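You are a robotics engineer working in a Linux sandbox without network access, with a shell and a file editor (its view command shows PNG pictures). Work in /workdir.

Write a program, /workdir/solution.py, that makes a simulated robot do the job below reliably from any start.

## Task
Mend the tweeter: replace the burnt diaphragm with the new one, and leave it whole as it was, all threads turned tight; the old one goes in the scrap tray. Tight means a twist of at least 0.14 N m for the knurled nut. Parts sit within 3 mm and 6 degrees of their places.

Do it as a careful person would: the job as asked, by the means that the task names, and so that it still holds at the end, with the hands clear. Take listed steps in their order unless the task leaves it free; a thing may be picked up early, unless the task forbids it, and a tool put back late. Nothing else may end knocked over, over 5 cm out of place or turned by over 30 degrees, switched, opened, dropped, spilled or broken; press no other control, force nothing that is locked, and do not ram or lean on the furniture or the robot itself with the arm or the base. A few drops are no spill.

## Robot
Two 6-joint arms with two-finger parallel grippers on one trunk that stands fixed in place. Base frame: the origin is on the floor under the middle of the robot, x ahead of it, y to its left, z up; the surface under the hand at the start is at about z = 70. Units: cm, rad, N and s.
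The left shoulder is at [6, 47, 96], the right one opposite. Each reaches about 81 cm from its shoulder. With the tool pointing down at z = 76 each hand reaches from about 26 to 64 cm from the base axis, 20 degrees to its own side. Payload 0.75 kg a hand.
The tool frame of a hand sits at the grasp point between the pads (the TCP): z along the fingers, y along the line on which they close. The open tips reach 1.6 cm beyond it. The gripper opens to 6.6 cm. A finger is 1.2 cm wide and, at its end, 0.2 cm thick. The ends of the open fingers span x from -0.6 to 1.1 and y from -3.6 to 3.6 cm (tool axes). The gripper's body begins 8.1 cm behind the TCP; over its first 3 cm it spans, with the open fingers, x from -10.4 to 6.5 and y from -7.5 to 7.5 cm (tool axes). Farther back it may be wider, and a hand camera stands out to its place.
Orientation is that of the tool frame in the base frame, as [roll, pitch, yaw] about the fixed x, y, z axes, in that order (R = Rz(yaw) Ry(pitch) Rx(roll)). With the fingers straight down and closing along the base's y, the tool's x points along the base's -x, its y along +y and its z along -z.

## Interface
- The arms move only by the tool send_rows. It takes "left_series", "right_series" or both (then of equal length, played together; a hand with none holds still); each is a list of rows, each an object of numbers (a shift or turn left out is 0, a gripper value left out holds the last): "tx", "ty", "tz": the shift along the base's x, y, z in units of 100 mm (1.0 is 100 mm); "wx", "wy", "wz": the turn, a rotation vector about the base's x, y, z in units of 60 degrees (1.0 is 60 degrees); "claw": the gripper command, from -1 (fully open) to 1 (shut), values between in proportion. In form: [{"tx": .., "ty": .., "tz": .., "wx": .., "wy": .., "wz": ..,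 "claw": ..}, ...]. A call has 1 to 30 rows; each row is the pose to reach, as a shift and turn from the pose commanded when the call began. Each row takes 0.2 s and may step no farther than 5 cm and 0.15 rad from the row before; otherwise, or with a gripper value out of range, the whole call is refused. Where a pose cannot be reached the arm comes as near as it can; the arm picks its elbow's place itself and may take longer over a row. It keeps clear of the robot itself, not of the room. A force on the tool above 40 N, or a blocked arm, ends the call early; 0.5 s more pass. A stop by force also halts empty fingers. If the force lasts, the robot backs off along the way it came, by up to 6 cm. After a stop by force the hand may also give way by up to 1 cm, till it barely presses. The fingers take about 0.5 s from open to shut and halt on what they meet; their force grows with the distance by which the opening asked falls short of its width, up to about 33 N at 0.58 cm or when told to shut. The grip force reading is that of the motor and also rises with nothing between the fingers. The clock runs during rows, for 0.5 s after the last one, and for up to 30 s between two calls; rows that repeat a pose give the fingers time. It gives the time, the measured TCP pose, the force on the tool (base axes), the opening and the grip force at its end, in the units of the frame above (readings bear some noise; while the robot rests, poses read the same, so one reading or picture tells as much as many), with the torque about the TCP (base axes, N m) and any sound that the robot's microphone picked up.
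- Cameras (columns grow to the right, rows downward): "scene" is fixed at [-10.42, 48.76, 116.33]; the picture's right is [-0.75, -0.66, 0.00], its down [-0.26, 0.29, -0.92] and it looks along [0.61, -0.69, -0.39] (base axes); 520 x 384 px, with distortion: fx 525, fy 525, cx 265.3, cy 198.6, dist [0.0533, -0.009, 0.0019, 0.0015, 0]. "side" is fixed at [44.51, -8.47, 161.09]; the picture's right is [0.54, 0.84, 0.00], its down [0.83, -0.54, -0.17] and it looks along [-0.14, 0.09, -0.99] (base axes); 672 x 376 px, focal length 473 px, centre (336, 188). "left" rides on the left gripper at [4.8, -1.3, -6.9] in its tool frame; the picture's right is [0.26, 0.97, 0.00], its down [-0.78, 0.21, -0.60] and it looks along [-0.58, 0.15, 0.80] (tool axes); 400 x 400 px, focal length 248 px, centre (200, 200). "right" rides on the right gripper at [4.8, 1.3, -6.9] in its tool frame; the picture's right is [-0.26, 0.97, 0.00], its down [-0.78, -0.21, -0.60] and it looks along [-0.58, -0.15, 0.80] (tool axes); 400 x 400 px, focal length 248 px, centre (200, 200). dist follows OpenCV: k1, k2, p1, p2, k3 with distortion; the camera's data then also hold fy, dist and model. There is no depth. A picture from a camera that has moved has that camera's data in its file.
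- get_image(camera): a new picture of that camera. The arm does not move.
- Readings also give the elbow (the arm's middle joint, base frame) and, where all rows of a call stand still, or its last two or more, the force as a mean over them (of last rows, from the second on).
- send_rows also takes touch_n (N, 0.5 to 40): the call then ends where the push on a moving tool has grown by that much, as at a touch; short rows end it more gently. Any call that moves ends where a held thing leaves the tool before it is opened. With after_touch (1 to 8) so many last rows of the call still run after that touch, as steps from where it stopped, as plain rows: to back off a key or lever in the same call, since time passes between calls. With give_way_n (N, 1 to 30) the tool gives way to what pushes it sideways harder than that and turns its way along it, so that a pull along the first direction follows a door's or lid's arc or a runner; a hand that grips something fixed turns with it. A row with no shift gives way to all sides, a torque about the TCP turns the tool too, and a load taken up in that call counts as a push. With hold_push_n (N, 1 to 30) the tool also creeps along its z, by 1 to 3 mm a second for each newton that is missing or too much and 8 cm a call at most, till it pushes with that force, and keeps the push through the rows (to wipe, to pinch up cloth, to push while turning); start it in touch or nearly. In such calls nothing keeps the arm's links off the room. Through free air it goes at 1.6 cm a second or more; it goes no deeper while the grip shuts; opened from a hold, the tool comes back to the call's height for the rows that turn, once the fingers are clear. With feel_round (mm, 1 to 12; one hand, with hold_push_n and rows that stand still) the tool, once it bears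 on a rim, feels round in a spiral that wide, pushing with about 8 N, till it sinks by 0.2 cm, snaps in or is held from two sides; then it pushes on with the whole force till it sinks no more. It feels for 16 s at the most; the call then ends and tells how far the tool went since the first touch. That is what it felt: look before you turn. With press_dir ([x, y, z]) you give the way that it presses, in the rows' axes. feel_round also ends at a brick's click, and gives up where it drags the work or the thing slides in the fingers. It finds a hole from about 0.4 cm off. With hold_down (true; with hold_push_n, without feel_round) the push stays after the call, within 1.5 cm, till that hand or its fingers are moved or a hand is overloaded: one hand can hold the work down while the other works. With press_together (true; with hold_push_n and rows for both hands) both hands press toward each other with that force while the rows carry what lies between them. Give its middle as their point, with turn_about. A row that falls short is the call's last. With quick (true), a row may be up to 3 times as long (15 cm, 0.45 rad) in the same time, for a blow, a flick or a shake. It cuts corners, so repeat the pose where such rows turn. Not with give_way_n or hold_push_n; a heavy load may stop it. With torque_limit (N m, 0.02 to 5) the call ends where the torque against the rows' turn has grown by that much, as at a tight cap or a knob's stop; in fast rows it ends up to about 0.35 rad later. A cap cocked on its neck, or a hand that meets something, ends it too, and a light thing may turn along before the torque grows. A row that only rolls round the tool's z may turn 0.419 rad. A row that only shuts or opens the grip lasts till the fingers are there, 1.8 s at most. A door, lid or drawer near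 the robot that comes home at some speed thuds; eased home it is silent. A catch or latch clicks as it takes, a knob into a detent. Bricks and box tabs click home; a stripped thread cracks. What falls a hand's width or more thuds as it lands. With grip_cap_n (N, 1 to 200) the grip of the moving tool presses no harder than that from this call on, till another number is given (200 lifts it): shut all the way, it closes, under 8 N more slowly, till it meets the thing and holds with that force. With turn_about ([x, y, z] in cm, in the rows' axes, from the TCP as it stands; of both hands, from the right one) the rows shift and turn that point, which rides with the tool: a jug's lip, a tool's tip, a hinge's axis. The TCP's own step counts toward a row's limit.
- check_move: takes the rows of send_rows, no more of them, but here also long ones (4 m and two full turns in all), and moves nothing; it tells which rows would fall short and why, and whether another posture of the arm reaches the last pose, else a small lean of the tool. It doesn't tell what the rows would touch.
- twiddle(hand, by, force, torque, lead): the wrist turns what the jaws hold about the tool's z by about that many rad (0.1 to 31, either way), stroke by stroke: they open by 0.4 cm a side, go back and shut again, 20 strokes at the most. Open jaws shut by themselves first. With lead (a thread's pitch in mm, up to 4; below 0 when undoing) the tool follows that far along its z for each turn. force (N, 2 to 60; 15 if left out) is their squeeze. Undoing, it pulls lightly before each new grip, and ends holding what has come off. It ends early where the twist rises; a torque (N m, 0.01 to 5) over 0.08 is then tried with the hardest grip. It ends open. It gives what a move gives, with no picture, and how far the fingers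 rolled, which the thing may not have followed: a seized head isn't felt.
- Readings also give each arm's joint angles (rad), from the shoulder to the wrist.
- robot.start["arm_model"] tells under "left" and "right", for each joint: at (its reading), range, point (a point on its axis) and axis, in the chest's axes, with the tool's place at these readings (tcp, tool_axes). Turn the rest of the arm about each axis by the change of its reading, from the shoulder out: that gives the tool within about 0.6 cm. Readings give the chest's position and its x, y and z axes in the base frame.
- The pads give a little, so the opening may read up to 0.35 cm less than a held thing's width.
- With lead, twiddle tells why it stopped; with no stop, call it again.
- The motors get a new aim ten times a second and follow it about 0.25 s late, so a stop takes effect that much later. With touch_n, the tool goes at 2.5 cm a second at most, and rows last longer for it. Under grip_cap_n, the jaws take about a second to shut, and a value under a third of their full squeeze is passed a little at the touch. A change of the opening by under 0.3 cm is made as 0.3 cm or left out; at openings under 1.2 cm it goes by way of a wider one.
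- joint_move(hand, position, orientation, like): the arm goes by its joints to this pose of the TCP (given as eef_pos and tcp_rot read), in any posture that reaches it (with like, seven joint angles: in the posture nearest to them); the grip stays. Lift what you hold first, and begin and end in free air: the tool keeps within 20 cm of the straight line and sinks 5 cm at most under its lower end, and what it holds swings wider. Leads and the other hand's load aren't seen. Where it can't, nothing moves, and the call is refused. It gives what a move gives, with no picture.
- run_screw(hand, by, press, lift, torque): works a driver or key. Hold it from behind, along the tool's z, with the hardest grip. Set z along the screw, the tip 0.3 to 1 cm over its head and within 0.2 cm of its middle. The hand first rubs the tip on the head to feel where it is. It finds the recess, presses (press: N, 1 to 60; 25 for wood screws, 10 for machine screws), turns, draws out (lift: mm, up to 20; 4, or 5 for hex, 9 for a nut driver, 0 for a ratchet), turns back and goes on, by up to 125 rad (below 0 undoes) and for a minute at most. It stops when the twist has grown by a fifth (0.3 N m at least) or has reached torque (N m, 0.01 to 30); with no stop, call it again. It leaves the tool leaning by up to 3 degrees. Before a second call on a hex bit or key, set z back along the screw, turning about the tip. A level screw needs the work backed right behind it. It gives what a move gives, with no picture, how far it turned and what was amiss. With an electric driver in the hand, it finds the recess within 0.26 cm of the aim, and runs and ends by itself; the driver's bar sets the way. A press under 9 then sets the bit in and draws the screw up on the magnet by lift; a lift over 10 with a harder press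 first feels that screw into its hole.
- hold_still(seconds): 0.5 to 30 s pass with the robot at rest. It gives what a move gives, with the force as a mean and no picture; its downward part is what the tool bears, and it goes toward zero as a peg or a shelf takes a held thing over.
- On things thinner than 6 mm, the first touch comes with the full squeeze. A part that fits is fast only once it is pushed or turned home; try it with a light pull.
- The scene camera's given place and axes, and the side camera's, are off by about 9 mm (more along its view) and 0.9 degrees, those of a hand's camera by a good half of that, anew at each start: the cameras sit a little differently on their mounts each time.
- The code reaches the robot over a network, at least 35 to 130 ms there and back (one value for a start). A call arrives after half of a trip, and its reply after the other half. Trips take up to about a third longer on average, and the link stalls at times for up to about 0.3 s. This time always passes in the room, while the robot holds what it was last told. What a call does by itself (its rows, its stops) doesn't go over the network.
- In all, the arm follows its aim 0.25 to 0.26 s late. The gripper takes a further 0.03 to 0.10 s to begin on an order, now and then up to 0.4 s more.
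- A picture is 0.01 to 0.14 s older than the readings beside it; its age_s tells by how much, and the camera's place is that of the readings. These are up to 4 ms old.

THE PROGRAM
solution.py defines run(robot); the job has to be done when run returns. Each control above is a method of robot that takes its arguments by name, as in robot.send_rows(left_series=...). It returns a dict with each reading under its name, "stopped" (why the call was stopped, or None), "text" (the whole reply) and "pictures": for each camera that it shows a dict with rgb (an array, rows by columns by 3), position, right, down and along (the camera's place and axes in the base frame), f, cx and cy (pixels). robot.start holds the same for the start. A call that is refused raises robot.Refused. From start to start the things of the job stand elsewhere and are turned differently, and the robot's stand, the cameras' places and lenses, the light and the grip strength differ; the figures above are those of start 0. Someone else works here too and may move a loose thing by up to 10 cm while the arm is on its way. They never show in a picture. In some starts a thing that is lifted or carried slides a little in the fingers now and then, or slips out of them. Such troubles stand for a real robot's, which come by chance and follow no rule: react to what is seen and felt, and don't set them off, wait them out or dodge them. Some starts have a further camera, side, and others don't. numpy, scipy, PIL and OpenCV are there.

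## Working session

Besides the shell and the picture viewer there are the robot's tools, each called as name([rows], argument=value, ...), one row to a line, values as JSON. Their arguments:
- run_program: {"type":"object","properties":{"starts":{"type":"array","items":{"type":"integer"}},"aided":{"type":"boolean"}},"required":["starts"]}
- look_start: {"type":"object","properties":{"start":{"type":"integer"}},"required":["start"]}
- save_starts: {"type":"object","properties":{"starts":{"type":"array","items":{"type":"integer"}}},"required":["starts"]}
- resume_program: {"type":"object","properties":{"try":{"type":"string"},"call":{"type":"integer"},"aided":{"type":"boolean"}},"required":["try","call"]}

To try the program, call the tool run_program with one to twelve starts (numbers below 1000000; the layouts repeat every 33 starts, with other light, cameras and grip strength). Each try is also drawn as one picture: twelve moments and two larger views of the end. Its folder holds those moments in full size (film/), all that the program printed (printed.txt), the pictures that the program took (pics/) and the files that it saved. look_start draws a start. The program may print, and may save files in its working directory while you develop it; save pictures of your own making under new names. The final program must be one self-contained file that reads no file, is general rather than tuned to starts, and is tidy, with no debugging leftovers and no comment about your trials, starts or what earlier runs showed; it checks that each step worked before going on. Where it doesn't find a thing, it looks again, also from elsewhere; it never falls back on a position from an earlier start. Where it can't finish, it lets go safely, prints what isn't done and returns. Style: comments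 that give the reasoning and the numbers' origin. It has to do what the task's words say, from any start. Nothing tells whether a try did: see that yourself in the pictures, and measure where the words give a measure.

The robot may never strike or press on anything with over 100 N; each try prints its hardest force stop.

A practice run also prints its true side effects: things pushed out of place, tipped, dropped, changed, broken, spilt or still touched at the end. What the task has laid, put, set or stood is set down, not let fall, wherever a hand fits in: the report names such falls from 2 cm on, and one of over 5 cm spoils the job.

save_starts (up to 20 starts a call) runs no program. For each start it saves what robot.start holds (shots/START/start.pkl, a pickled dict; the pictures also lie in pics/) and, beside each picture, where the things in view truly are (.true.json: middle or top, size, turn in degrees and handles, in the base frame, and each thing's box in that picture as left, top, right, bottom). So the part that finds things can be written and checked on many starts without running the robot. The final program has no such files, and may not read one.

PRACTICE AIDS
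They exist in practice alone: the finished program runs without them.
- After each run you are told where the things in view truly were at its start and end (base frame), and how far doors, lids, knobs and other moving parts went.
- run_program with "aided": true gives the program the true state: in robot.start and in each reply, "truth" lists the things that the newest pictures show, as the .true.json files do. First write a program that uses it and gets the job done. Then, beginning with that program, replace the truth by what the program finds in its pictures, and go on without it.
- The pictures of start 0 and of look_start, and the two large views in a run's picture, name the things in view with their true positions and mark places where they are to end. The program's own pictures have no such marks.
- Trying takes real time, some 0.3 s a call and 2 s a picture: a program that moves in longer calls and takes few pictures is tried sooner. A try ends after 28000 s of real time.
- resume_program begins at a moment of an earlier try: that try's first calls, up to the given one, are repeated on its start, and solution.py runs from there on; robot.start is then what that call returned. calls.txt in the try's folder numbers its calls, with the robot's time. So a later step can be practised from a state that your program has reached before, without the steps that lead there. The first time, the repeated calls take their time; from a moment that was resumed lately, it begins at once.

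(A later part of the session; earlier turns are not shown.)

run_program(starts=[16,2,3,4,5,6,7,11,13,15,18,24], aided=true)

```text
start 16: the program ran to its end; ended at 406 s after 246 calls; force stops 0; side effects: none; picture: runs/029_start16/film.png
truly, at the start (base frame, cm): new diaphragm middle [34.1, -17.8, 72.0], turned 37.0 degrees; black back cover middle [38.5, -2.0, 76.0], turned -90.0 degrees; knurled nut middle [38.5, 1.0, 77.5], turned -90.0 degrees; knurled nut middle [38.5, -5.0, 77.5], turned -90.0 degrees; burnt diaphragm middle [38.5, -2.0, 75.2], turned -90.0 degrees; scrap top [39.5, 13.0, 71.6], turned -90.0 degrees; driver magnet middle [38.5, -2.0, 74.6], turned -90.0 degrees; tweeter leaflet middle [56.0, -2.0, 84.5], turned -90.0 degrees; scrap tray middle [39.5, 13.0, 72.6], turned -90.0 degrees; small yellow t-shirt middle [36.2, -42.1, 72.6], its own corners (two of the hem, then the upper outer ends) [[38.0, -42.9, 70.1], [34.6, -37.1, 70.1], [32.4, -33.4, 70.5], [42.8, -49.4, 70.1]], the middle of its top edge [36.1, -30.6, 70.1], 24% lying open; service board middle [46.0, -2.0, 71.0], turned -90.0 degrees; paint brush middle [61.0, -38.0, 70.8], turned 5.0 degrees
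truly, at the end (base frame, cm): new diaphragm middle [37.9, -7.6, 75.2], turned 108.0 degrees; black back cover middle [28.9, -5.0, 71.9], turned -81.0 degrees; knurled nut middle [31.6, 2.2, 71.9], turned -96.0 degrees; knurled nut middle [36.0, -12.1, 71.9], turned -89.0 degrees; burnt diaphragm middle [39.4, 10.8, 72.4], turned 162.0 degrees; scrap top [39.5, 13.0, 71.6], turned -90.0 degrees; small yellow t-shirt middle [36.2, -42.1, 72.6], its own corners (two of the hem, then the upper outer ends) [[38.0, -42.9, 70.1], [34.6, -37.1, 70.1], [32.4, -33.4, 70.5], [42.8, -49.4, 70.1]], the middle of its top edge [36.1, -30.6, 70.1], 24% lying open; scrap tray middle [39.5, 13.0, 72.6], turned -90.0 degrees; driver magnet middle [38.6, -2.1, 74.6], turned -90.0 degrees; paint brush middle [61.0, -38.0, 70.8], turned 5.0 degrees; tweeter leaflet middle [56.0, -2.0, 84.5], turned -90.0 degrees; service board middle [46.0, -2.0, 71.0], turned -90.0 degrees
FELL right nut from [-0.43 -8.42  7.99] to [-0.5 -7.7  0.7] tilt 0 yaw -84.0 z [0.  1.4] pics 15-18
FELL right nut from [-4.91 -8.04  7.65] to [-2.8 -8.   0.7] tilt 0 yaw -87.0 z [0.  1.4] pics 22-25
FELL right nut from [ -4.81 -10.12   7.97] to [ -2.5 -10.1   0.7] tilt 0 yaw -89.0 z [0.  1.4] pics 34-37
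FELL left nut from [-4.6   9.71  7.51] to [-7.   4.3  0.7] tilt 180 yaw -96.0 z [0.  1.4] pics 41-44
FELL cover from [-6.27 -6.18  7.64] to [-9.7 -2.9  0.7] tilt 180 yaw -81.0 z [0.  1.5] pics 48-51
FELL burnt diaphragm from [ 0.93 13.32  7.95] to [ 0.8 12.9  1.2] tilt 0 yaw 162.0 z [0.4 2.1] pics 56-59
FELL new diaphragm from [-0.5  -1.81  7.76] to [-0.7 -5.5  4. ] tilt 63 yaw 108.0 z [-0.3  8.4] pics 63-66
The tweeter is mended, its nuts are tight and the burnt diaphragm is in the scrap tray.
end 405.8

start 2: the program ran to its end; ended at 405 s after 234 calls; force stops 0; side effects: none; picture: runs/029_start2/film.png
truly, at the start (base frame, cm): new diaphragm middle [39.2, -7.3, 72.0], turned -97.0 degrees; black back cover middle [43.5, 8.0, 76.0], turned -90.0 degrees; knurled nut middle [43.5, 11.0, 77.5], turned -90.0 degrees; knurled nut middle [43.5, 5.0, 77.5], turned -90.0 degrees; burnt diaphragm middle [43.5, 8.0, 75.2], turned -90.0 degrees; scrap top [44.5, 23.0, 71.6], turned -90.0 degrees; scrap tray middle [44.5, 23.0, 72.6], turned -90.0 degrees; driver magnet middle [43.5, 8.0, 74.6], turned -90.0 degrees; tweeter leaflet middle [61.0, 8.0, 84.5], turned -90.0 degrees; service board middle [51.0, 8.0, 71.0], turned -90.0 degrees; small yellow t-shirt middle [41.2, -32.1, 72.6], its own corners (two of the hem, then the upper outer ends) [[43.0, -32.9, 70.1], [39.6, -27.0, 70.1], [37.4, -23.4, 70.5], [47.8, -39.4, 70.1]], the middle of its top edge [41.1, -20.6, 70.1], 24% lying open
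truly, at the end (base frame, cm): new diaphragm middle [43.5, 7.9, 75.2], turned -90.0 degrees; black back cover middle [36.8, 12.3, 72.4], turned -97.0 degrees; knurled nut middle [41.0, 14.1, 72.2], turned -13.0 degrees; knurled nut middle [-4.3, 21.6, 5.7], turned 163.0 degrees; burnt diaphragm middle [44.1, 20.4, 73.8], turned -90.0 degrees; scrap top [44.5, 23.4, 71.6], turned -92.0 degrees; small yellow t-shirt middle [41.2, -32.1, 72.6], its own corners (two of the hem, then the upper outer ends) [[43.0, -32.9, 70.1], [39.6, -27.0, 70.1], [37.4, -23.4, 70.5], [47.8, -39.4, 70.1]], the middle of its top edge [41.1, -20.6, 70.1], 24% lying open; scrap tray middle [44.5, 23.4, 72.6], turned -92.0 degrees; driver magnet middle [43.5, 8.0, 74.6], turned -90.0 degrees; service board middle [51.0, 8.0, 71.0], turned -90.0 degrees; tweeter leaflet middle [61.0, 8.0, 84.5], turned -90.0 degrees
FELL right nut from [-5.94  9.5   7.89] to [-4.77  7.68  0.7 ] tilt 0 yaw -62.0 z [0.  1.4] pics 15-18
FELL right nut from [-4.96 -3.15  6.07] to [-47.56  14.43 -65.5 ] tilt 90 yaw 163.0 z [-67. -64.] pics 22-22
FELL left nut from [-3.04  7.42  7.9 ] to [-2.79  6.05  1.1 ] tilt 52 yaw -10.0 z [-0.5  2.6] pics 26-29
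FELL cover from [-9.28  6.39  8.01] to [-6.62  4.42  1.2 ] tilt 10 yaw -97.0 z [-0.1  2.6] pics 33-36
FELL burnt diaphragm from [ 0.96 12.4   8.29] to [ 0.6 12.4  2.6] tilt 21 yaw -90.0 z [0.4 4.8] pics 41-44
FELL new diaphragm from [ -7.63 -10.88   3.61] to [ -5.4 -14.    0.8] tilt 0 yaw -96.0 z [0.  1.7] pics 48-51
FELL new diaphragm from [-9.4  -8.31  3.58] to [-8.8 -9.3  0.8] tilt 0 yaw -91.0 z [0.  1.7] pics 55-58
The tweeter is mended, its nuts are tight and the burnt diaphragm is in the scrap tray.
end 404.9

start 3: the program ran to its end; ended at 371 s after 191 calls; force stops 0; side effects: hd nut0 on the floor; picture: runs/029_start3/film.png
truly, at the start (base frame, cm): new diaphragm middle [41.7, -1.8, 72.0], turned -152.0 degrees; black back cover middle [43.5, 8.0, 76.0], turned -90.0 degrees; knurled nut middle [43.5, 11.0, 77.5], turned -90.0 degrees; knurled nut middle [43.5, 5.0, 77.5], turned -90.0 degrees; burnt diaphragm middle [43.5, 8.0, 75.2], turned -90.0 degrees; scrap top [44.5, 23.0, 71.6], turned -90.0 degrees; driver magnet middle [43.5, 8.0, 74.6], turned -90.0 degrees; scrap tray middle [44.5, 23.0, 72.6], turned -90.0 degrees; tweeter leaflet middle [61.0, 8.0, 84.5], turned -90.0 degrees; service board middle [51.0, 8.0, 71.0], turned -90.0 degrees; small yellow t-shirt middle [41.2, -32.1, 72.6], its own corners (two of the hem, then the upper outer ends) [[43.0, -32.9, 70.1], [39.6, -27.0, 70.1], [37.4, -23.4, 70.5], [47.8, -39.4, 70.1]], the middle of its top edge [41.1, -20.6, 70.1], 24% lying open
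truly, at the end (base frame, cm): new diaphragm middle [39.0, 0.5, 72.4], turned 123.0 degrees; black back cover middle [37.3, 11.0, 73.3], turned -104.0 degrees; knurled nut middle [22.6, 94.1, 1.1], turned -99.0 degrees; knurled nut middle [39.8, 12.1, 72.6], turned -68.0 degrees; burnt diaphragm middle [43.4, 13.7, 75.2], turned -82.0 degrees; scrap top [44.5, 23.0, 71.6], turned -90.0 degrees; small yellow t-shirt middle [41.2, -32.1, 72.6], its own corners (two of the hem, then the upper outer ends) [[43.0, -32.9, 70.1], [39.6, -27.0, 70.1], [37.4, -23.4, 70.5], [47.8, -39.4, 70.1]], the middle of its top edge [41.1, -20.6, 70.1], 24% lying open; scrap tray middle [44.5, 23.0, 72.6], turned -90.0 degrees; driver magnet middle [43.5, 8.0, 74.6], turned -90.0 degrees; service board middle [51.0, 8.0, 71.0], turned -90.0 degrees; tweeter leaflet middle [61.0, 8.0, 84.5], turned -90.0 degrees
FELL right nut from [-4.29  5.57  7.67] to [-3.77  4.13  1.4 ] tilt 0 yaw -68.0 z [0.7 2.1] pics 16-19
FELL left nut from [-5.86 11.26  7.95] to [-21.51  91.94 -70.1 ] tilt 90 yaw -99.0 z [-71.3 -68.9] pics 23-23
FELL cover from [-8.97  5.58  7.9 ] to [-6.25  2.89  2.1 ] tilt 23 yaw -105.0 z [-0.3  4.4] pics 27-30
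FELL burnt diaphragm from [0.52 8.9  8.32] to [-0.1  5.7  4. ] tilt 63 yaw -82.0 z [-0.3  8.3] pics 35-38
FELL new diaphragm from [-6.62 -9.84  3.39] to [ -5.9 -10.    0.8] tilt 0 yaw 132.0 z [0.  1.7] pics 42-45
FELL new diaphragm from [-2.91 -4.84  7.6 ] to [-4.5 -7.5  1.2] tilt 6 yaw 123.0 z [-0.1  2.6] pics 49-52
The tweeter is mended, its nuts are tight and the burnt diaphragm is in the scrap tray.
end 371.3

start 4: the program ran to its end; ended at 720 s after 541 calls; force stops 0; side effects: hd nut0 on the floor; picture: runs/029_start4/film.png
truly, at the start (base frame, cm): new diaphragm middle [38.2, -20.3, 72.0], turned -13.0 degrees; black back cover middle [38.5, -2.0, 76.0], turned -90.0 degrees; knurled nut middle [38.5, 1.0, 77.5], turned -90.0 degrees; knurled nut middle [38.5, -5.0, 77.5], turned -90.0 degrees; burnt diaphragm middle [38.5, -2.0, 75.2], turned -90.0 degrees; scrap top [39.5, 13.0, 71.6], turned -90.0 degrees; scrap tray middle [39.5, 13.0, 72.6], turned -90.0 degrees; tweeter leaflet middle [56.0, -2.0, 84.5], turned -90.0 degrees; driver magnet middle [38.5, -2.0, 74.6], turned -90.0 degrees; service board middle [46.0, -2.0, 71.0], turned -90.0 degrees; small yellow t-shirt middle [36.2, -42.1, 72.6], its own corners (two of the hem, then the upper outer ends) [[38.0, -42.9, 70.1], [34.6, -37.1, 70.1], [32.4, -33.4, 70.5], [42.8, -49.4, 70.1]], the middle of its top edge [36.1, -30.6, 70.1], 24% lying open
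truly, at the end (base frame, cm): new diaphragm middle [38.2, -20.3, 72.0], turned -13.0 degrees; black back cover middle [39.4, -5.5, 76.3], turned 21.0 degrees; knurled nut middle [-14.5, -45.6, 1.1], turned 2.0 degrees; knurled nut middle [31.7, -10.6, 71.9], turned -90.0 degrees; burnt diaphragm middle [38.5, -1.9, 75.2], turned -88.0 degrees; scrap top [39.5, 13.0, 71.6], turned -90.0 degrees; small yellow t-shirt middle [36.2, -42.1, 72.6], its own corners (two of the hem, then the upper outer ends) [[38.0, -42.9, 70.1], [34.6, -37.1, 70.1], [32.4, -33.4, 70.5], [42.8, -49.4, 70.1]], the middle of its top edge [36.1, -30.6, 70.1], 24% lying open; scrap tray middle [39.5, 13.0, 72.6], turned -90.0 degrees; driver magnet middle [38.5, -2.0, 74.6], turned -89.0 degrees; tweeter leaflet middle [56.0, -2.0, 84.5], turned -90.0 degrees; paint brush middle [61.0, -38.0, 70.8], turned 5.0 degrees; service board middle [46.0, -2.0, 71.0], turned -90.0 degrees
FELL right nut from [-5.33 -7.7   7.73] to [-4.3 -7.   0.7] tilt 0 yaw -113.0 z [0.  1.4] pics 15-18
FELL right nut from [-4.89 -6.48  7.71] to [-6.5 -8.3  0.7] tilt 0 yaw -88.0 z [0.  1.4] pics 82-85
FELL right nut from [-4.91 -6.32  7.64] to [-6.9 -8.7  0.7] tilt 0 yaw -90.0 z [0.  1.4] pics 124-127
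FELL left nut from [-3.15 -4.24  7.99] to [-53.75 -42.67 -70.1 ] tilt 90 yaw 2.0 z [-71.2 -69. ] pics 131-131
FELL cover from [-0.19 -5.    7.95] to [ 0.84 -3.52  5.1 ] tilt 59 yaw 21.0 z [2.3 7.8] pics 135-138
blocked
The tweeter is mended, its nuts are tight and the burnt diaphragm is in the scrap tray.
end 720.1

start 5: the program ran to its end; ended at 265 s after 133 calls; force stops 0; side effects: hd nut0 on the floor; picture: runs/029_start5/film.png
truly, at the start (base frame, cm): new diaphragm middle [39.2, -19.7, 72.0], turned -3.0 degrees; black back cover middle [38.5, -2.0, 76.0], turned -90.0 degrees; knurled nut middle [38.5, 1.0, 77.5], turned -90.0 degrees; knurled nut middle [38.5, -5.0, 77.5], turned -90.0 degrees; burnt diaphragm middle [38.5, -2.0, 75.2], turned -90.0 degrees; scrap top [39.5, 13.0, 71.6], turned -90.0 degrees; scrap tray middle [39.5, 13.0, 72.6], turned -90.0 degrees; driver magnet middle [38.5, -2.0, 74.6], turned -90.0 degrees; tweeter leaflet middle [56.0, -2.0, 84.5], turned -90.0 degrees; service board middle [46.0, -2.0, 71.0], turned -90.0 degrees; small yellow t-shirt middle [36.2, -42.1, 72.6], its own corners (two of the hem, then the upper outer ends) [[38.0, -42.9, 70.1], [34.6, -37.1, 70.1], [32.4, -33.4, 70.5], [42.8, -49.4, 70.1]], the middle of its top edge [36.1, -30.6, 70.1], 24% lying open
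truly, at the end (base frame, cm): new diaphragm middle [39.2, -19.7, 72.0], turned -3.0 degrees; black back cover middle [38.9, -5.7, 76.1], turned 10.0 degrees; knurled nut middle [-14.4, 101.5, 1.1], turned -45.0 degrees; knurled nut middle [40.8, -14.4, 71.9], turned -13.0 degrees; burnt diaphragm middle [38.6, -1.9, 75.2], turned -90.0 degrees; scrap top [39.5, 13.0, 71.6], turned -90.0 degrees; small yellow t-shirt middle [36.2, -42.1, 72.6], its own corners (two of the hem, then the upper outer ends) [[38.0, -42.9, 70.1], [34.6, -37.1, 70.1], [32.4, -33.4, 70.5], [42.8, -49.4, 70.1]], the middle of its top edge [36.1, -30.6, 70.1], 24% lying open; scrap tray middle [39.5, 13.0, 72.6], turned -90.0 degrees; driver magnet middle [38.6, -2.0, 74.6], turned -90.0 degrees; tweeter leaflet middle [56.0, -2.0, 84.5], turned -90.0 degrees; paint brush middle [61.0, -38.0, 70.8], turned 5.0 degrees; service board middle [46.0, -2.0, 71.0], turned -90.0 degrees
FELL right nut from [ 0.29 -3.91  7.88] to [  2.3 -12.4   0.7] tilt 180 yaw -13.0 z [0.  1.4] pics 15-18
FELL left nut from [-5.58 10.96  7.97] to [-53.  103.5 -70.1] tilt 90 yaw -45.0 z [-71.6 -68.6] pics 22-22
FELL cover from [-2.66 -5.15  7.73] to [ 0.3 -3.7  4.9] tilt 63 yaw 10.0 z [2.1 7.8] pics 26-29
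blocked
The tweeter is mended, its nuts are tight and the burnt diaphragm is in the scrap tray.
end 265.0

start 6: the program ran to its end; ended at 343 s after 190 calls; force stops 0; side effects: none; picture: runs/029_start6/film.png
truly, at the start (base frame, cm): new diaphragm middle [37.1, -4.1, 72.0], turned 41.0 degrees; black back cover middle [38.5, 8.0, 76.0], turned -90.0 degrees; knurled nut middle [38.5, 11.0, 77.5], turned -90.0 degrees; knurled nut middle [38.5, 5.0, 77.5], turned -90.0 degrees; burnt diaphragm middle [38.5, 8.0, 75.2], turned -90.0 degrees; scrap top [39.5, 23.0, 71.6], turned -90.0 degrees; scrap tray middle [39.5, 23.0, 72.6], turned -90.0 degrees; driver magnet middle [38.5, 8.0, 74.6], turned -90.0 degrees; tweeter leaflet middle [56.0, 8.0, 84.5], turned -90.0 degrees; service board middle [46.0, 8.0, 71.0], turned -90.0 degrees; small yellow t-shirt middle [36.2, -32.1, 72.6], its own corners (two of the hem, then the upper outer ends) [[38.0, -32.9, 70.1], [34.6, -27.1, 70.1], [32.4, -23.4, 70.5], [42.8, -39.4, 70.1]], the middle of its top edge [36.1, -20.6, 70.1], 24% lying open
truly, at the end (base frame, cm): new diaphragm middle [35.6, 0.2, 72.5], turned 13.0 degrees; black back cover middle [31.9, 16.9, 72.8], turned -88.0 degrees; knurled nut middle [27.0, 9.7, 71.9], turned -163.0 degrees; knurled nut middle [29.9, 14.8, 71.9], turned -89.0 degrees; burnt diaphragm middle [39.1, 16.8, 74.8], turned -90.0 degrees; scrap top [39.6, 23.0, 71.6], turned -89.0 degrees; small yellow t-shirt middle [36.2, -32.1, 72.6], its own corners (two of the hem, then the upper outer ends) [[38.0, -32.9, 70.1], [34.6, -27.1, 70.1], [32.4, -23.4, 70.5], [42.8, -39.4, 70.1]], the middle of its top edge [36.1, -20.6, 70.1], 24%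 lying open; scrap tray middle [39.6, 23.0, 72.6], turned -89.0 degrees; driver magnet middle [38.5, 7.9, 74.6], turned -90.0 degrees; tweeter leaflet middle [56.0, 8.0, 84.5], turned -90.0 degrees; service board middle [46.0, 8.0, 71.0], turned -90.0 degrees; paint brush middle [61.0, -28.0, 70.8], turned 5.0 degrees
FELL right nut from [-5.76  8.32  7.88] to [-8.6  6.9  0.7] tilt 180 yaw -89.0 z [0.  1.4] pics 15-18
FELL left nut from [-1.86  2.9   7.95] to [-11.6   1.8   0.7] tilt 180 yaw -163.0 z [0.  1.4] pics 22-25
FELL cover from [-8.38 11.99  8.  ] to [-6.7  9.   1.6] tilt 18 yaw -89.0 z [-0.2  3.4] pics 29-32
FELL burnt diaphragm from [ 0.82 12.28  8.23] to [0.6 8.9 3.6] tilt 0 yaw -90.0 z [2.8 4.5] pics 37-40
FELL new diaphragm from [ -6.61 -10.64   3.54] to [ -4.2 -11.4   0.8] tilt 0 yaw 63.0 z [0.  1.7] pics 44-47
FELL new diaphragm from [-2.74 -6.61  7.8 ] to [-2.9 -7.7  1.3] tilt 9 yaw 13.0 z [-0.1  2.7] pics 51-54
The tweeter is mended, its nuts are tight and the burnt diaphragm is in the scrap tray.
end 342.5

start 7: the program ran to its end; ended at 324 s after 175 calls; force stops 0; side effects: hd nut0 on the floor; picture: runs/029_start7/film.png
truly, at the start (base frame, cm): new diaphragm middle [29.9, -11.5, 72.0], turned -20.0 degrees; black back cover middle [33.5, -2.0, 76.0], turned -90.0 degrees; knurled nut middle [33.5, 1.0, 77.5], turned -90.0 degrees; knurled nut middle [33.5, -5.0, 77.5], turned -90.0 degrees; burnt diaphragm middle [33.5, -2.0, 75.2], turned -90.0 degrees; scrap top [34.5, 13.0, 71.6], turned -90.0 degrees; scrap tray middle [34.5, 13.0, 72.6], turned -90.0 degrees; tweeter leaflet middle [51.0, -2.0, 84.5], turned -90.0 degrees; driver magnet middle [33.5, -2.0, 74.6], turned -90.0 degrees; service board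 middle [41.0, -2.0, 71.0], turned -90.0 degrees; small yellow t-shirt middle [31.2, -42.1, 72.6], its own corners (two of the hem, then the upper outer ends) [[33.0, -42.9, 70.1], [29.6, -37.1, 70.1], [27.4, -33.4, 70.5], [37.8, -49.4, 70.1]], the middle of its top edge [31.1, -30.6, 70.1], 24% lying open; paint brush middle [56.0, -38.0, 70.8], turned 5.0 degrees; sponge middle [69.4, -22.9, 71.6]
truly, at the end (base frame, cm): new diaphragm middle [29.9, -11.5, 72.0], turned -20.0 degrees; black back cover middle [28.7, -12.4, 73.1], turned -117.0 degrees; knurled nut middle [122.2, -52.2, 1.1], turned -147.0 degrees; knurled nut middle [35.2, -13.5, 72.3], turned -111.0 degrees; burnt diaphragm middle [33.6, 5.8, 74.5], turned -85.0 degrees; scrap top [34.5, 13.0, 71.6], turned -90.0 degrees; small yellow t-shirt middle [31.2, -42.1, 72.6], its own corners (two of the hem, then the upper outer ends) [[33.0, -42.9, 70.1], [29.6, -37.1, 70.1], [27.4, -33.4, 70.5], [37.8, -49.4, 70.1]], the middle of its top edge [31.1, -30.6, 70.1], 24% lying open; scrap tray middle [34.5, 13.0, 72.6], turned -90.0 degrees; driver magnet middle [33.5, -2.0, 74.6], turned -90.0 degrees; paint brush middle [56.0, -38.0, 70.8], turned 5.0 degrees; tweeter leaflet middle [51.0, -2.0, 84.5], turned -90.0 degrees; service board middle [41.0, -2.0, 71.0], turned -90.0 degrees
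FELL right nut from [  2.91 -12.28   7.16] to [  2.3 -11.1   0.7] tilt 0 yaw -73.0 z [0.  1.4] pics 15-18
FELL right nut from [-2.79 -9.71  6.44] to [  1.5 -11.5   1.1] tilt 90 yaw -106.0 z [-0.4  2.6] pics 22-25
FELL left nut from [  3.16 -12.85   8.11] to [ 88.7 -50.2 -70.1] tilt 90 yaw -147.0 z [-71.4 -68.8] pics 29-29
FELL cover from [ -3.29 -13.34   8.06] to [ -4.8 -10.4   1.9] tilt 10 yaw -117.0 z [0.4 3.5] pics 33-36
FELL burnt diaphragm from [ 1.39 11.96  7.98] to [0.1 7.8 3.3] tilt 25 yaw -85.0 z [0.7 5.8] pics 41-44
Stopped: no hand can bring the new diaphragm on the studs. Not done: rest.
end 324.4

start 11: the program ran to its end; ended at 407 s after 240 calls; force stops 0; side effects: none; picture: runs/029_start11/film.png
truly, at the start (base frame, cm): new diaphragm middle [37.8, -17.5, 72.0], turned 151.0 degrees; black back cover middle [38.5, 3.0, 76.0], turned -90.0 degrees; knurled nut middle [38.5, 6.0, 77.5], turned -90.0 degrees; knurled nut middle [38.5, 0.0, 77.5], turned -90.0 degrees; burnt diaphragm middle [38.5, 3.0, 75.2], turned -90.0 degrees; scrap top [35.5, 15.2, 71.6], turned 171.0 degrees; driver magnet middle [38.5, 3.0, 74.6], turned -90.0 degrees; scrap tray middle [35.5, 15.2, 72.6], turned 171.0 degrees; tweeter leaflet middle [56.0, 3.0, 84.5], turned -90.0 degrees; small yellow t-shirt middle [36.2, -37.1, 72.6], its own corners (two of the hem, then the upper outer ends) [[38.0, -37.9, 70.1], [34.6, -32.1, 70.1], [32.4, -28.4, 70.5], [42.8, -44.4, 70.1]], the middle of its top edge [36.1, -25.6, 70.1], 24% lying open; service board middle [46.0, 3.0, 71.0], turned -90.0 degrees; paint brush middle [61.0, -33.0, 70.8], turned 5.0 degrees
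truly, at the end (base frame, cm): new diaphragm middle [37.8, -17.5, 72.0], turned 151.0 degrees; black back cover middle [37.3, -8.3, 71.9], turned 87.0 degrees; knurled nut middle [35.9, 16.5, 72.3], turned 56.0 degrees; knurled nut middle [32.9, -9.7, 72.3], turned -44.0 degrees; burnt diaphragm middle [36.1, 4.3, 75.2], turned -67.0 degrees; scrap top [36.8, 14.7, 71.6], turned 172.0 degrees; small yellow t-shirt middle [36.2, -37.1, 72.6], its own corners (two of the hem, then the upper outer ends) [[38.0, -37.9, 70.1], [34.6, -32.1, 70.1], [32.4, -28.4, 70.5], [42.8, -44.4, 70.1]], the middle of its top edge [36.1, -25.6, 70.1], 24% lying open; scrap tray middle [36.8, 14.7, 72.6], turned 172.0 degrees; driver magnet middle [38.6, 2.9, 74.6], turned -90.0 degrees; tweeter leaflet middle [56.0, 3.0, 84.5], turned -90.0 degrees; service board middle [46.0, 3.0, 71.0], turned -90.0 degrees; paint brush middle [61.0, -33.0, 70.8], turned 5.0 degrees
FELL right nut from [ -6.66 -15.16   6.79] to [ -7.2 -15.5   0.7] tilt 0 yaw -131.0 z [0.  1.4] pics 15-18
FELL right nut from [ -5.69 -10.83   6.38] to [ -5.6 -12.6   1.1] tilt 90 yaw -44.0 z [-0.2  2.4] pics 22-25
FELL left nut from [ 1.04 11.12  8.09] to [0.6 9.8 1.1] tilt 0 yaw -54.0 z [0.4 1.8] pics 29-32
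FELL left nut from [-3.92  9.32  5.43] to [-0.7 10.1  1.1] tilt 0 yaw -62.0 z [0.4 1.8] pics 36-39
FELL left nut from [-5.11  7.91  7.68] to [-2.7 13.5  1.1] tilt 180 yaw 56.0 z [0.4 1.8] pics 43-46
FELL cover from [ 0.91 -8.52  7.97] to [-0.6 -3.6  5. ] tilt 62 yaw -141.0 z [0.7 9.4] pics 50-53
FELL burnt diaphragm from [-0.64  5.91  8.1 ] to [-2.5  1.4  4. ] tilt 0 yaw -67.0 z [3.2 4.9] pics 58-61
blocked
The tweeter is mended, its nuts are tight and the burnt diaphragm is in the scrap tray.
end 407.3

start 13: the program ran to its end; ended at 455 s after 271 calls; force stops 0; side effects: hd old was dropped, not set down; picture: runs/029_start13/film.png
truly, at the start (base frame, cm): new diaphragm middle [37.8, -21.6, 72.0], turned 17.0 degrees; black back cover middle [38.5, -2.0, 76.0], turned -90.0 degrees; knurled nut middle [38.5, 1.0, 77.5], turned -90.0 degrees; knurled nut middle [38.5, -5.0, 77.5], turned -90.0 degrees; burnt diaphragm middle [38.5, -2.0, 75.2], turned -90.0 degrees; scrap top [39.5, 13.0, 71.6], turned -90.0 degrees; scrap tray middle [39.5, 13.0, 72.6], turned -90.0 degrees; driver magnet middle [38.5, -2.0, 74.6], turned -90.0 degrees; tweeter leaflet middle [56.0, -2.0, 84.5], turned -90.0 degrees; small yellow t-shirt middle [36.2, -42.1, 72.6], its own corners (two of the hem, then the upper outer ends) [[38.0, -42.9, 70.1], [34.6, -37.1, 70.1], [32.4, -33.4, 70.5], [42.8, -49.4, 70.1]], the middle of its top edge [36.1, -30.6, 70.1], 24% lying open; service board middle [46.0, -2.0, 71.0], turned -90.0 degrees; paint brush middle [61.0, -38.0, 70.8], turned 5.0 degrees
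truly, at the end (base frame, cm): new diaphragm middle [38.5, -2.1, 75.2], turned 90.0 degrees; black back cover middle [39.1, -9.1, 72.5], turned -170.0 degrees; knurled nut middle [31.3, 7.6, 71.9], turned -96.0 degrees; knurled nut middle [30.7, -14.8, 71.9], turned 0.0 degrees; burnt diaphragm middle [38.8, 11.3, 72.4], turned -77.0 degrees; scrap top [39.7, 13.0, 71.6], turned -89.0 degrees; small yellow t-shirt middle [36.2, -42.1, 72.6], its own corners (two of the hem, then the upper outer ends) [[38.0, -42.9, 70.1], [34.6, -37.1, 70.1], [32.4, -33.4, 70.5], [42.8, -49.4, 70.1]], the middle of its top edge [36.1, -30.6, 70.1], 24% lying open; scrap tray middle [39.7, 13.0, 72.6], turned -89.0 degrees; driver magnet middle [38.5, -2.0, 74.6], turned -90.0 degrees; service board middle [46.0, -2.0, 71.0], turned -90.0 degrees; tweeter leaflet middle [56.0, -2.0, 84.5], turned -90.0 degrees; paint brush middle [61.0, -38.0, 70.8], turned 5.0 degrees
FELL right nut from [-2.48 -4.98  7.86] to [ -5.25 -14.09   0.7 ] tilt 180 yaw -50.0 z [0.  1.4] pics 15-18
FELL left nut from [-5.89  9.96  7.94] to [-11.4   7.7   0.7] tilt 0 yaw -51.0 z [0.  1.4] pics 22-25
FELL left nut from [-5.06  7.66  7.36] to [-7.8  7.6  0.7] tilt 0 yaw -74.0 z [0.  1.4] pics 29-32
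Looking again: the left nut has slipped out of the fingers.
FELL cover from [ 0.43 -9.87  8.12] to [ 0.6 -7.1  1.3] tilt 11 yaw -170.0 z [-0.1  2.6] pics 40-43
FELL burnt diaphragm from [ 1.31 15.02  8.25] to [ 0.3 13.3  1.2] tilt 0 yaw -77.0 z [0.4 2.1] pics 48-51
FELL new diaphragm from [ -0.34 -12.75   7.76] to [ -0.5 -15.4   0.8] tilt 0 yaw -7.0 z [0.  1.7] pics 55-58
FELL new diaphragm from [ -0.53 -13.01   7.67] to [ -0.2 -15.8   0.8] tilt 0 yaw -8.0 z [0.  1.7] pics 62-65
The tweeter is mended, its nuts are tight and the burnt diaphragm is in the scrap tray.
end 454.9

start 15: the program ran to its end; ended at 374 s after 217 calls; force stops 0; side effects: none; picture: runs/029_start15/film.png
truly, at the start (base frame, cm): new diaphragm middle [33.9, -8.9, 72.0], turned -56.0 degrees; black back cover middle [38.5, 3.0, 76.0], turned -90.0 degrees; knurled nut middle [38.5, 6.0, 77.5], turned -90.0 degrees; knurled nut middle [38.5, 0.0, 77.5], turned -90.0 degrees; burnt diaphragm middle [38.5, 3.0, 75.2], turned -90.0 degrees; scrap top [39.5, 18.0, 71.6], turned -90.0 degrees; tweeter leaflet middle [56.0, 3.0, 84.5], turned -90.0 degrees; driver magnet middle [38.5, 3.0, 74.6], turned -90.0 degrees; scrap tray middle [39.5, 18.0, 72.6], turned -90.0 degrees; service board middle [46.0, 3.0, 71.0], turned -90.0 degrees; small yellow t-shirt middle [36.2, -37.1, 72.6], its own corners (two of the hem, then the upper outer ends) [[38.0, -37.9, 70.1], [34.6, -32.1, 70.1], [32.4, -28.4, 70.5], [42.8, -44.4, 70.1]], the middle of its top edge [36.1, -25.6, 70.1], 24% lying open; paint brush middle [61.0, -33.0, 70.8], turned 5.0 degrees
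truly, at the end (base frame, cm): new diaphragm middle [36.0, -3.8, 72.6], turned -179.0 degrees; black back cover middle [29.4, 15.8, 71.9], turned -90.0 degrees; knurled nut middle [33.5, 12.6, 72.3], turned -90.0 degrees; knurled nut middle [43.2, -14.6, 72.3], turned -19.0 degrees; burnt diaphragm middle [28.7, 6.2, 72.0], turned -95.0 degrees; scrap top [39.5, 18.0, 71.6], turned -90.0 degrees; small yellow t-shirt middle [36.2, -37.1, 72.6], its own corners (two of the hem, then the upper outer ends) [[38.0, -37.9, 70.1], [34.6, -32.1, 70.1], [32.4, -28.4, 70.5], [42.8, -44.4, 70.1]], the middle of its top edge [36.1, -25.6, 70.1], 24% lying open; scrap tray middle [39.5, 18.0, 72.6], turned -90.0 degrees; driver magnet middle [38.5, 3.1, 74.6], turned -90.0 degrees; tweeter leaflet middle [56.0, 3.0, 84.5], turned -90.0 degrees; service board middle [46.0, 3.0, 71.0], turned -90.0 degrees; paint brush middle [61.0, -33.0, 70.8], turned 5.0 degrees
FELL right nut from [-0.04 -4.57  7.47] to [  4.7 -17.5   1.1] tilt 90 yaw -19.0 z [-0.4  2.7] pics 15-18
FELL left nut from [-4.64 11.24  7.93] to [-5.   9.6  1.1] tilt 90 yaw -90.0 z [-0.4  2.6] pics 22-25
FELL cover from [-10.06  14.4    8.05] to [-9.1 12.8  0.7] tilt 0 yaw -90.0 z [0.  1.5] pics 29-32
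FELL burnt diaphragm from [0.16 4.88 7.9 ] to [-9.8  3.1  0.8] tilt 169 yaw -95.0 z [-0.6  2.3] pics 37-40
FELL new diaphragm from [-3.38 -8.35  7.9 ] to [-3.8 -9.6  0.8] tilt 0 yaw -109.0 z [0.  1.7] pics 44-47
FELL new diaphragm from [-2.67 -5.82  7.88] to [-2.5 -6.9  1.4] tilt 13 yaw -179.0 z [0.  2.8] pics 51-54
The tweeter is mended, its nuts are tight and the burnt diaphragm is in the scrap tray.
end 374.1

start 18: the program ran to its end; ended at 254 s after 140 calls; force stops 0; side effects: none; picture: runs/029_start18/film.png
truly, at the start (base frame, cm): new diaphragm middle [35.0, -12.2, 72.0], turned 166.0 degrees; black back cover middle [38.5, 3.0, 76.0], turned -90.0 degrees; knurled nut middle [38.5, 6.0, 77.5], turned -90.0 degrees; knurled nut middle [38.5, 0.0, 77.5], turned -90.0 degrees; burnt diaphragm middle [38.5, 3.0, 75.2], turned -90.0 degrees; scrap top [39.5, 18.0, 71.6], turned -90.0 degrees; scrap tray middle [39.5, 18.0, 72.6], turned -90.0 degrees; driver magnet middle [38.5, 3.0, 74.6], turned -90.0 degrees; tweeter leaflet middle [56.0, 3.0, 84.5], turned -90.0 degrees; service board middle [46.0, 3.0, 71.0], turned -90.0 degrees; small yellow t-shirt middle [36.2, -37.1, 72.6], its own corners (two of the hem, then the upper outer ends) [[38.0, -37.9, 70.1], [34.6, -32.1, 70.1], [32.4, -28.4, 70.5], [42.8, -44.4, 70.1]], the middle of its top edge [36.1, -25.6, 70.1], 24% lying open
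truly, at the end (base frame, cm): new diaphragm middle [35.0, -12.4, 72.0], turned 167.0 degrees; black back cover middle [38.5, 3.0, 76.0], turned -90.0 degrees; knurled nut middle [37.5, 10.7, 71.9], turned -2.0 degrees; knurled nut middle [34.0, -8.6, 71.9], turned 60.0 degrees; burnt diaphragm middle [38.5, 2.9, 75.2], turned -90.0 degrees; scrap top [39.5, 18.0, 71.6], turned -90.0 degrees; small yellow t-shirt middle [36.2, -37.1, 72.6], its own corners (two of the hem, then the upper outer ends) [[38.0, -37.9, 70.1], [34.6, -32.1, 70.1], [32.4, -28.4, 70.5], [42.8, -44.4, 70.1]], the middle of its top edge [36.1, -25.6, 70.1], 24% lying open; scrap tray middle [39.5, 18.0, 72.6], turned -90.0 degrees; driver magnet middle [38.5, 2.9, 74.6], turned -90.0 degrees; tweeter leaflet middle [56.0, 3.0, 84.5], turned -90.0 degrees; service board middle [46.0, 3.0, 71.0], turned -90.0 degrees; paint brush middle [61.0, -33.0, 70.8], turned 5.0 degrees
FELL right nut from [ 0.84 -5.76  7.96] to [ -4.5 -11.6   0.7] tilt 180 yaw 60.0 z [0.  1.4] pics 15-18
FELL left nut from [-1.65  5.94  7.99] to [-1.   7.8  0.7] tilt 180 yaw -2.0 z [0.  1.4] pics 22-25
FELL cover from [-1.88  1.77  8.13] to [0.  0.1 4.8] tilt 0 yaw -90.0 z [4.1 5.6] pics 29-32
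blocked
The tweeter is mended, its nuts are tight and the burnt diaphragm is in the scrap tray.
end 253.6

start 24: the program ran to its end; ended at 480 s after 286 calls; force stops 0; side effects: none; picture: runs/029_start24/film.png
truly, at the start (base frame, cm): new diaphragm middle [40.5, -19.9, 72.0], turned 158.0 degrees; black back cover middle [38.5, -2.0, 76.0], turned -90.0 degrees; knurled nut middle [38.5, 1.0, 77.5], turned -90.0 degrees; knurled nut middle [38.5, -5.0, 77.5], turned -90.0 degrees; burnt diaphragm middle [38.5, -2.0, 75.2], turned -90.0 degrees; scrap top [39.5, 13.0, 71.6], turned -90.0 degrees; scrap tray middle [39.5, 13.0, 72.6], turned -90.0 degrees; driver magnet middle [38.5, -2.0, 74.6], turned -90.0 degrees; tweeter leaflet middle [56.0, -2.0, 84.5], turned -90.0 degrees; small yellow t-shirt middle [36.2, -42.1, 72.6], its own corners (two of the hem, then the upper outer ends) [[38.0, -42.9, 70.1], [34.6, -37.1, 70.1], [32.4, -33.4, 70.5], [42.8, -49.4, 70.1]], the middle of its top edge [36.1, -30.6, 70.1], 24% lying open; service board middle [46.0, -2.0, 71.0], turned -90.0 degrees; paint brush middle [61.0, -38.0, 70.8], turned 5.0 degrees
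truly, at the end (base frame, cm): new diaphragm middle [39.7, -10.1, 73.3], turned 130.0 degrees; black back cover middle [32.8, -10.0, 72.3], turned -113.0 degrees; knurled nut middle [31.1, 11.0, 71.9], turned -89.0 degrees; knurled nut middle [38.2, -11.6, 71.9], turned -123.0 degrees; burnt diaphragm middle [39.4, 6.9, 74.8], turned 159.0 degrees; scrap top [39.5, 13.0, 71.6], turned -90.0 degrees; small yellow t-shirt middle [36.2, -42.1, 72.6], its own corners (two of the hem, then the upper outer ends) [[38.0, -42.9, 70.1], [34.6, -37.1, 70.1], [32.4, -33.4, 70.5], [42.8, -49.4, 70.1]], the middle of its top edge [36.1, -30.6, 70.1], 24% lying open; scrap tray middle [39.5, 13.0, 72.6], turned -90.0 degrees; driver magnet middle [38.6, -2.0, 74.6], turned -90.0 degrees; tweeter leaflet middle [56.0, -2.0, 84.5], turned -90.0 degrees; service board middle [46.0, -2.0, 71.0], turned -90.0 degrees; paint brush middle [61.0, -38.0, 70.8], turned 5.0 degrees
FELL right nut from [ 1.99 -8.15  7.73] to [ 0.6 -9.2  0.7] tilt 0 yaw -136.0 z [0.  1.4] pics 15-18
FELL right nut from [-1.26 -9.13  4.79] to [ 0.3 -9.5  0.7] tilt 0 yaw -132.0 z [0.  1.4] pics 22-25
FELL right nut from [-2.92 -7.99  6.1 ] to [-0.3 -9.4  0.7] tilt 0 yaw -124.0 z [0.  1.4] pics 29-32
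FELL left nut from [-8.46 14.46  7.96] to [-7.7 12.9  0.7] tilt 0 yaw -160.0 z [0.  1.4] pics 36-39
FELL left nut from [-5.02  7.51  7.7 ] to [-5.8  8.7  0.7] tilt 0 yaw -105.0 z [0.  1.4] pics 43-46
Looking again: the left nut has slipped out of the fingers.
FELL cover from [ -7.59 -10.21   7.74] to [-5.8 -8.   1.1] tilt 5 yaw -113.0 z [0.  2.2] pics 54-57
FELL burnt diaphragm from [ 0.83 10.27  8.33] to [0.8 8.9 3.6] tilt 0 yaw 159.0 z [2.8 4.5] pics 62-65
FELL new diaphragm from [ 0.55 -4.63  7.8 ] to [ 1.1 -8.1  2.1] tilt 13 yaw 130.0 z [0.5 3.7] pics 69-72
The tweeter is mended, its nuts are tight and the burnt diaphragm is in the scrap tray.
end 479.6
```

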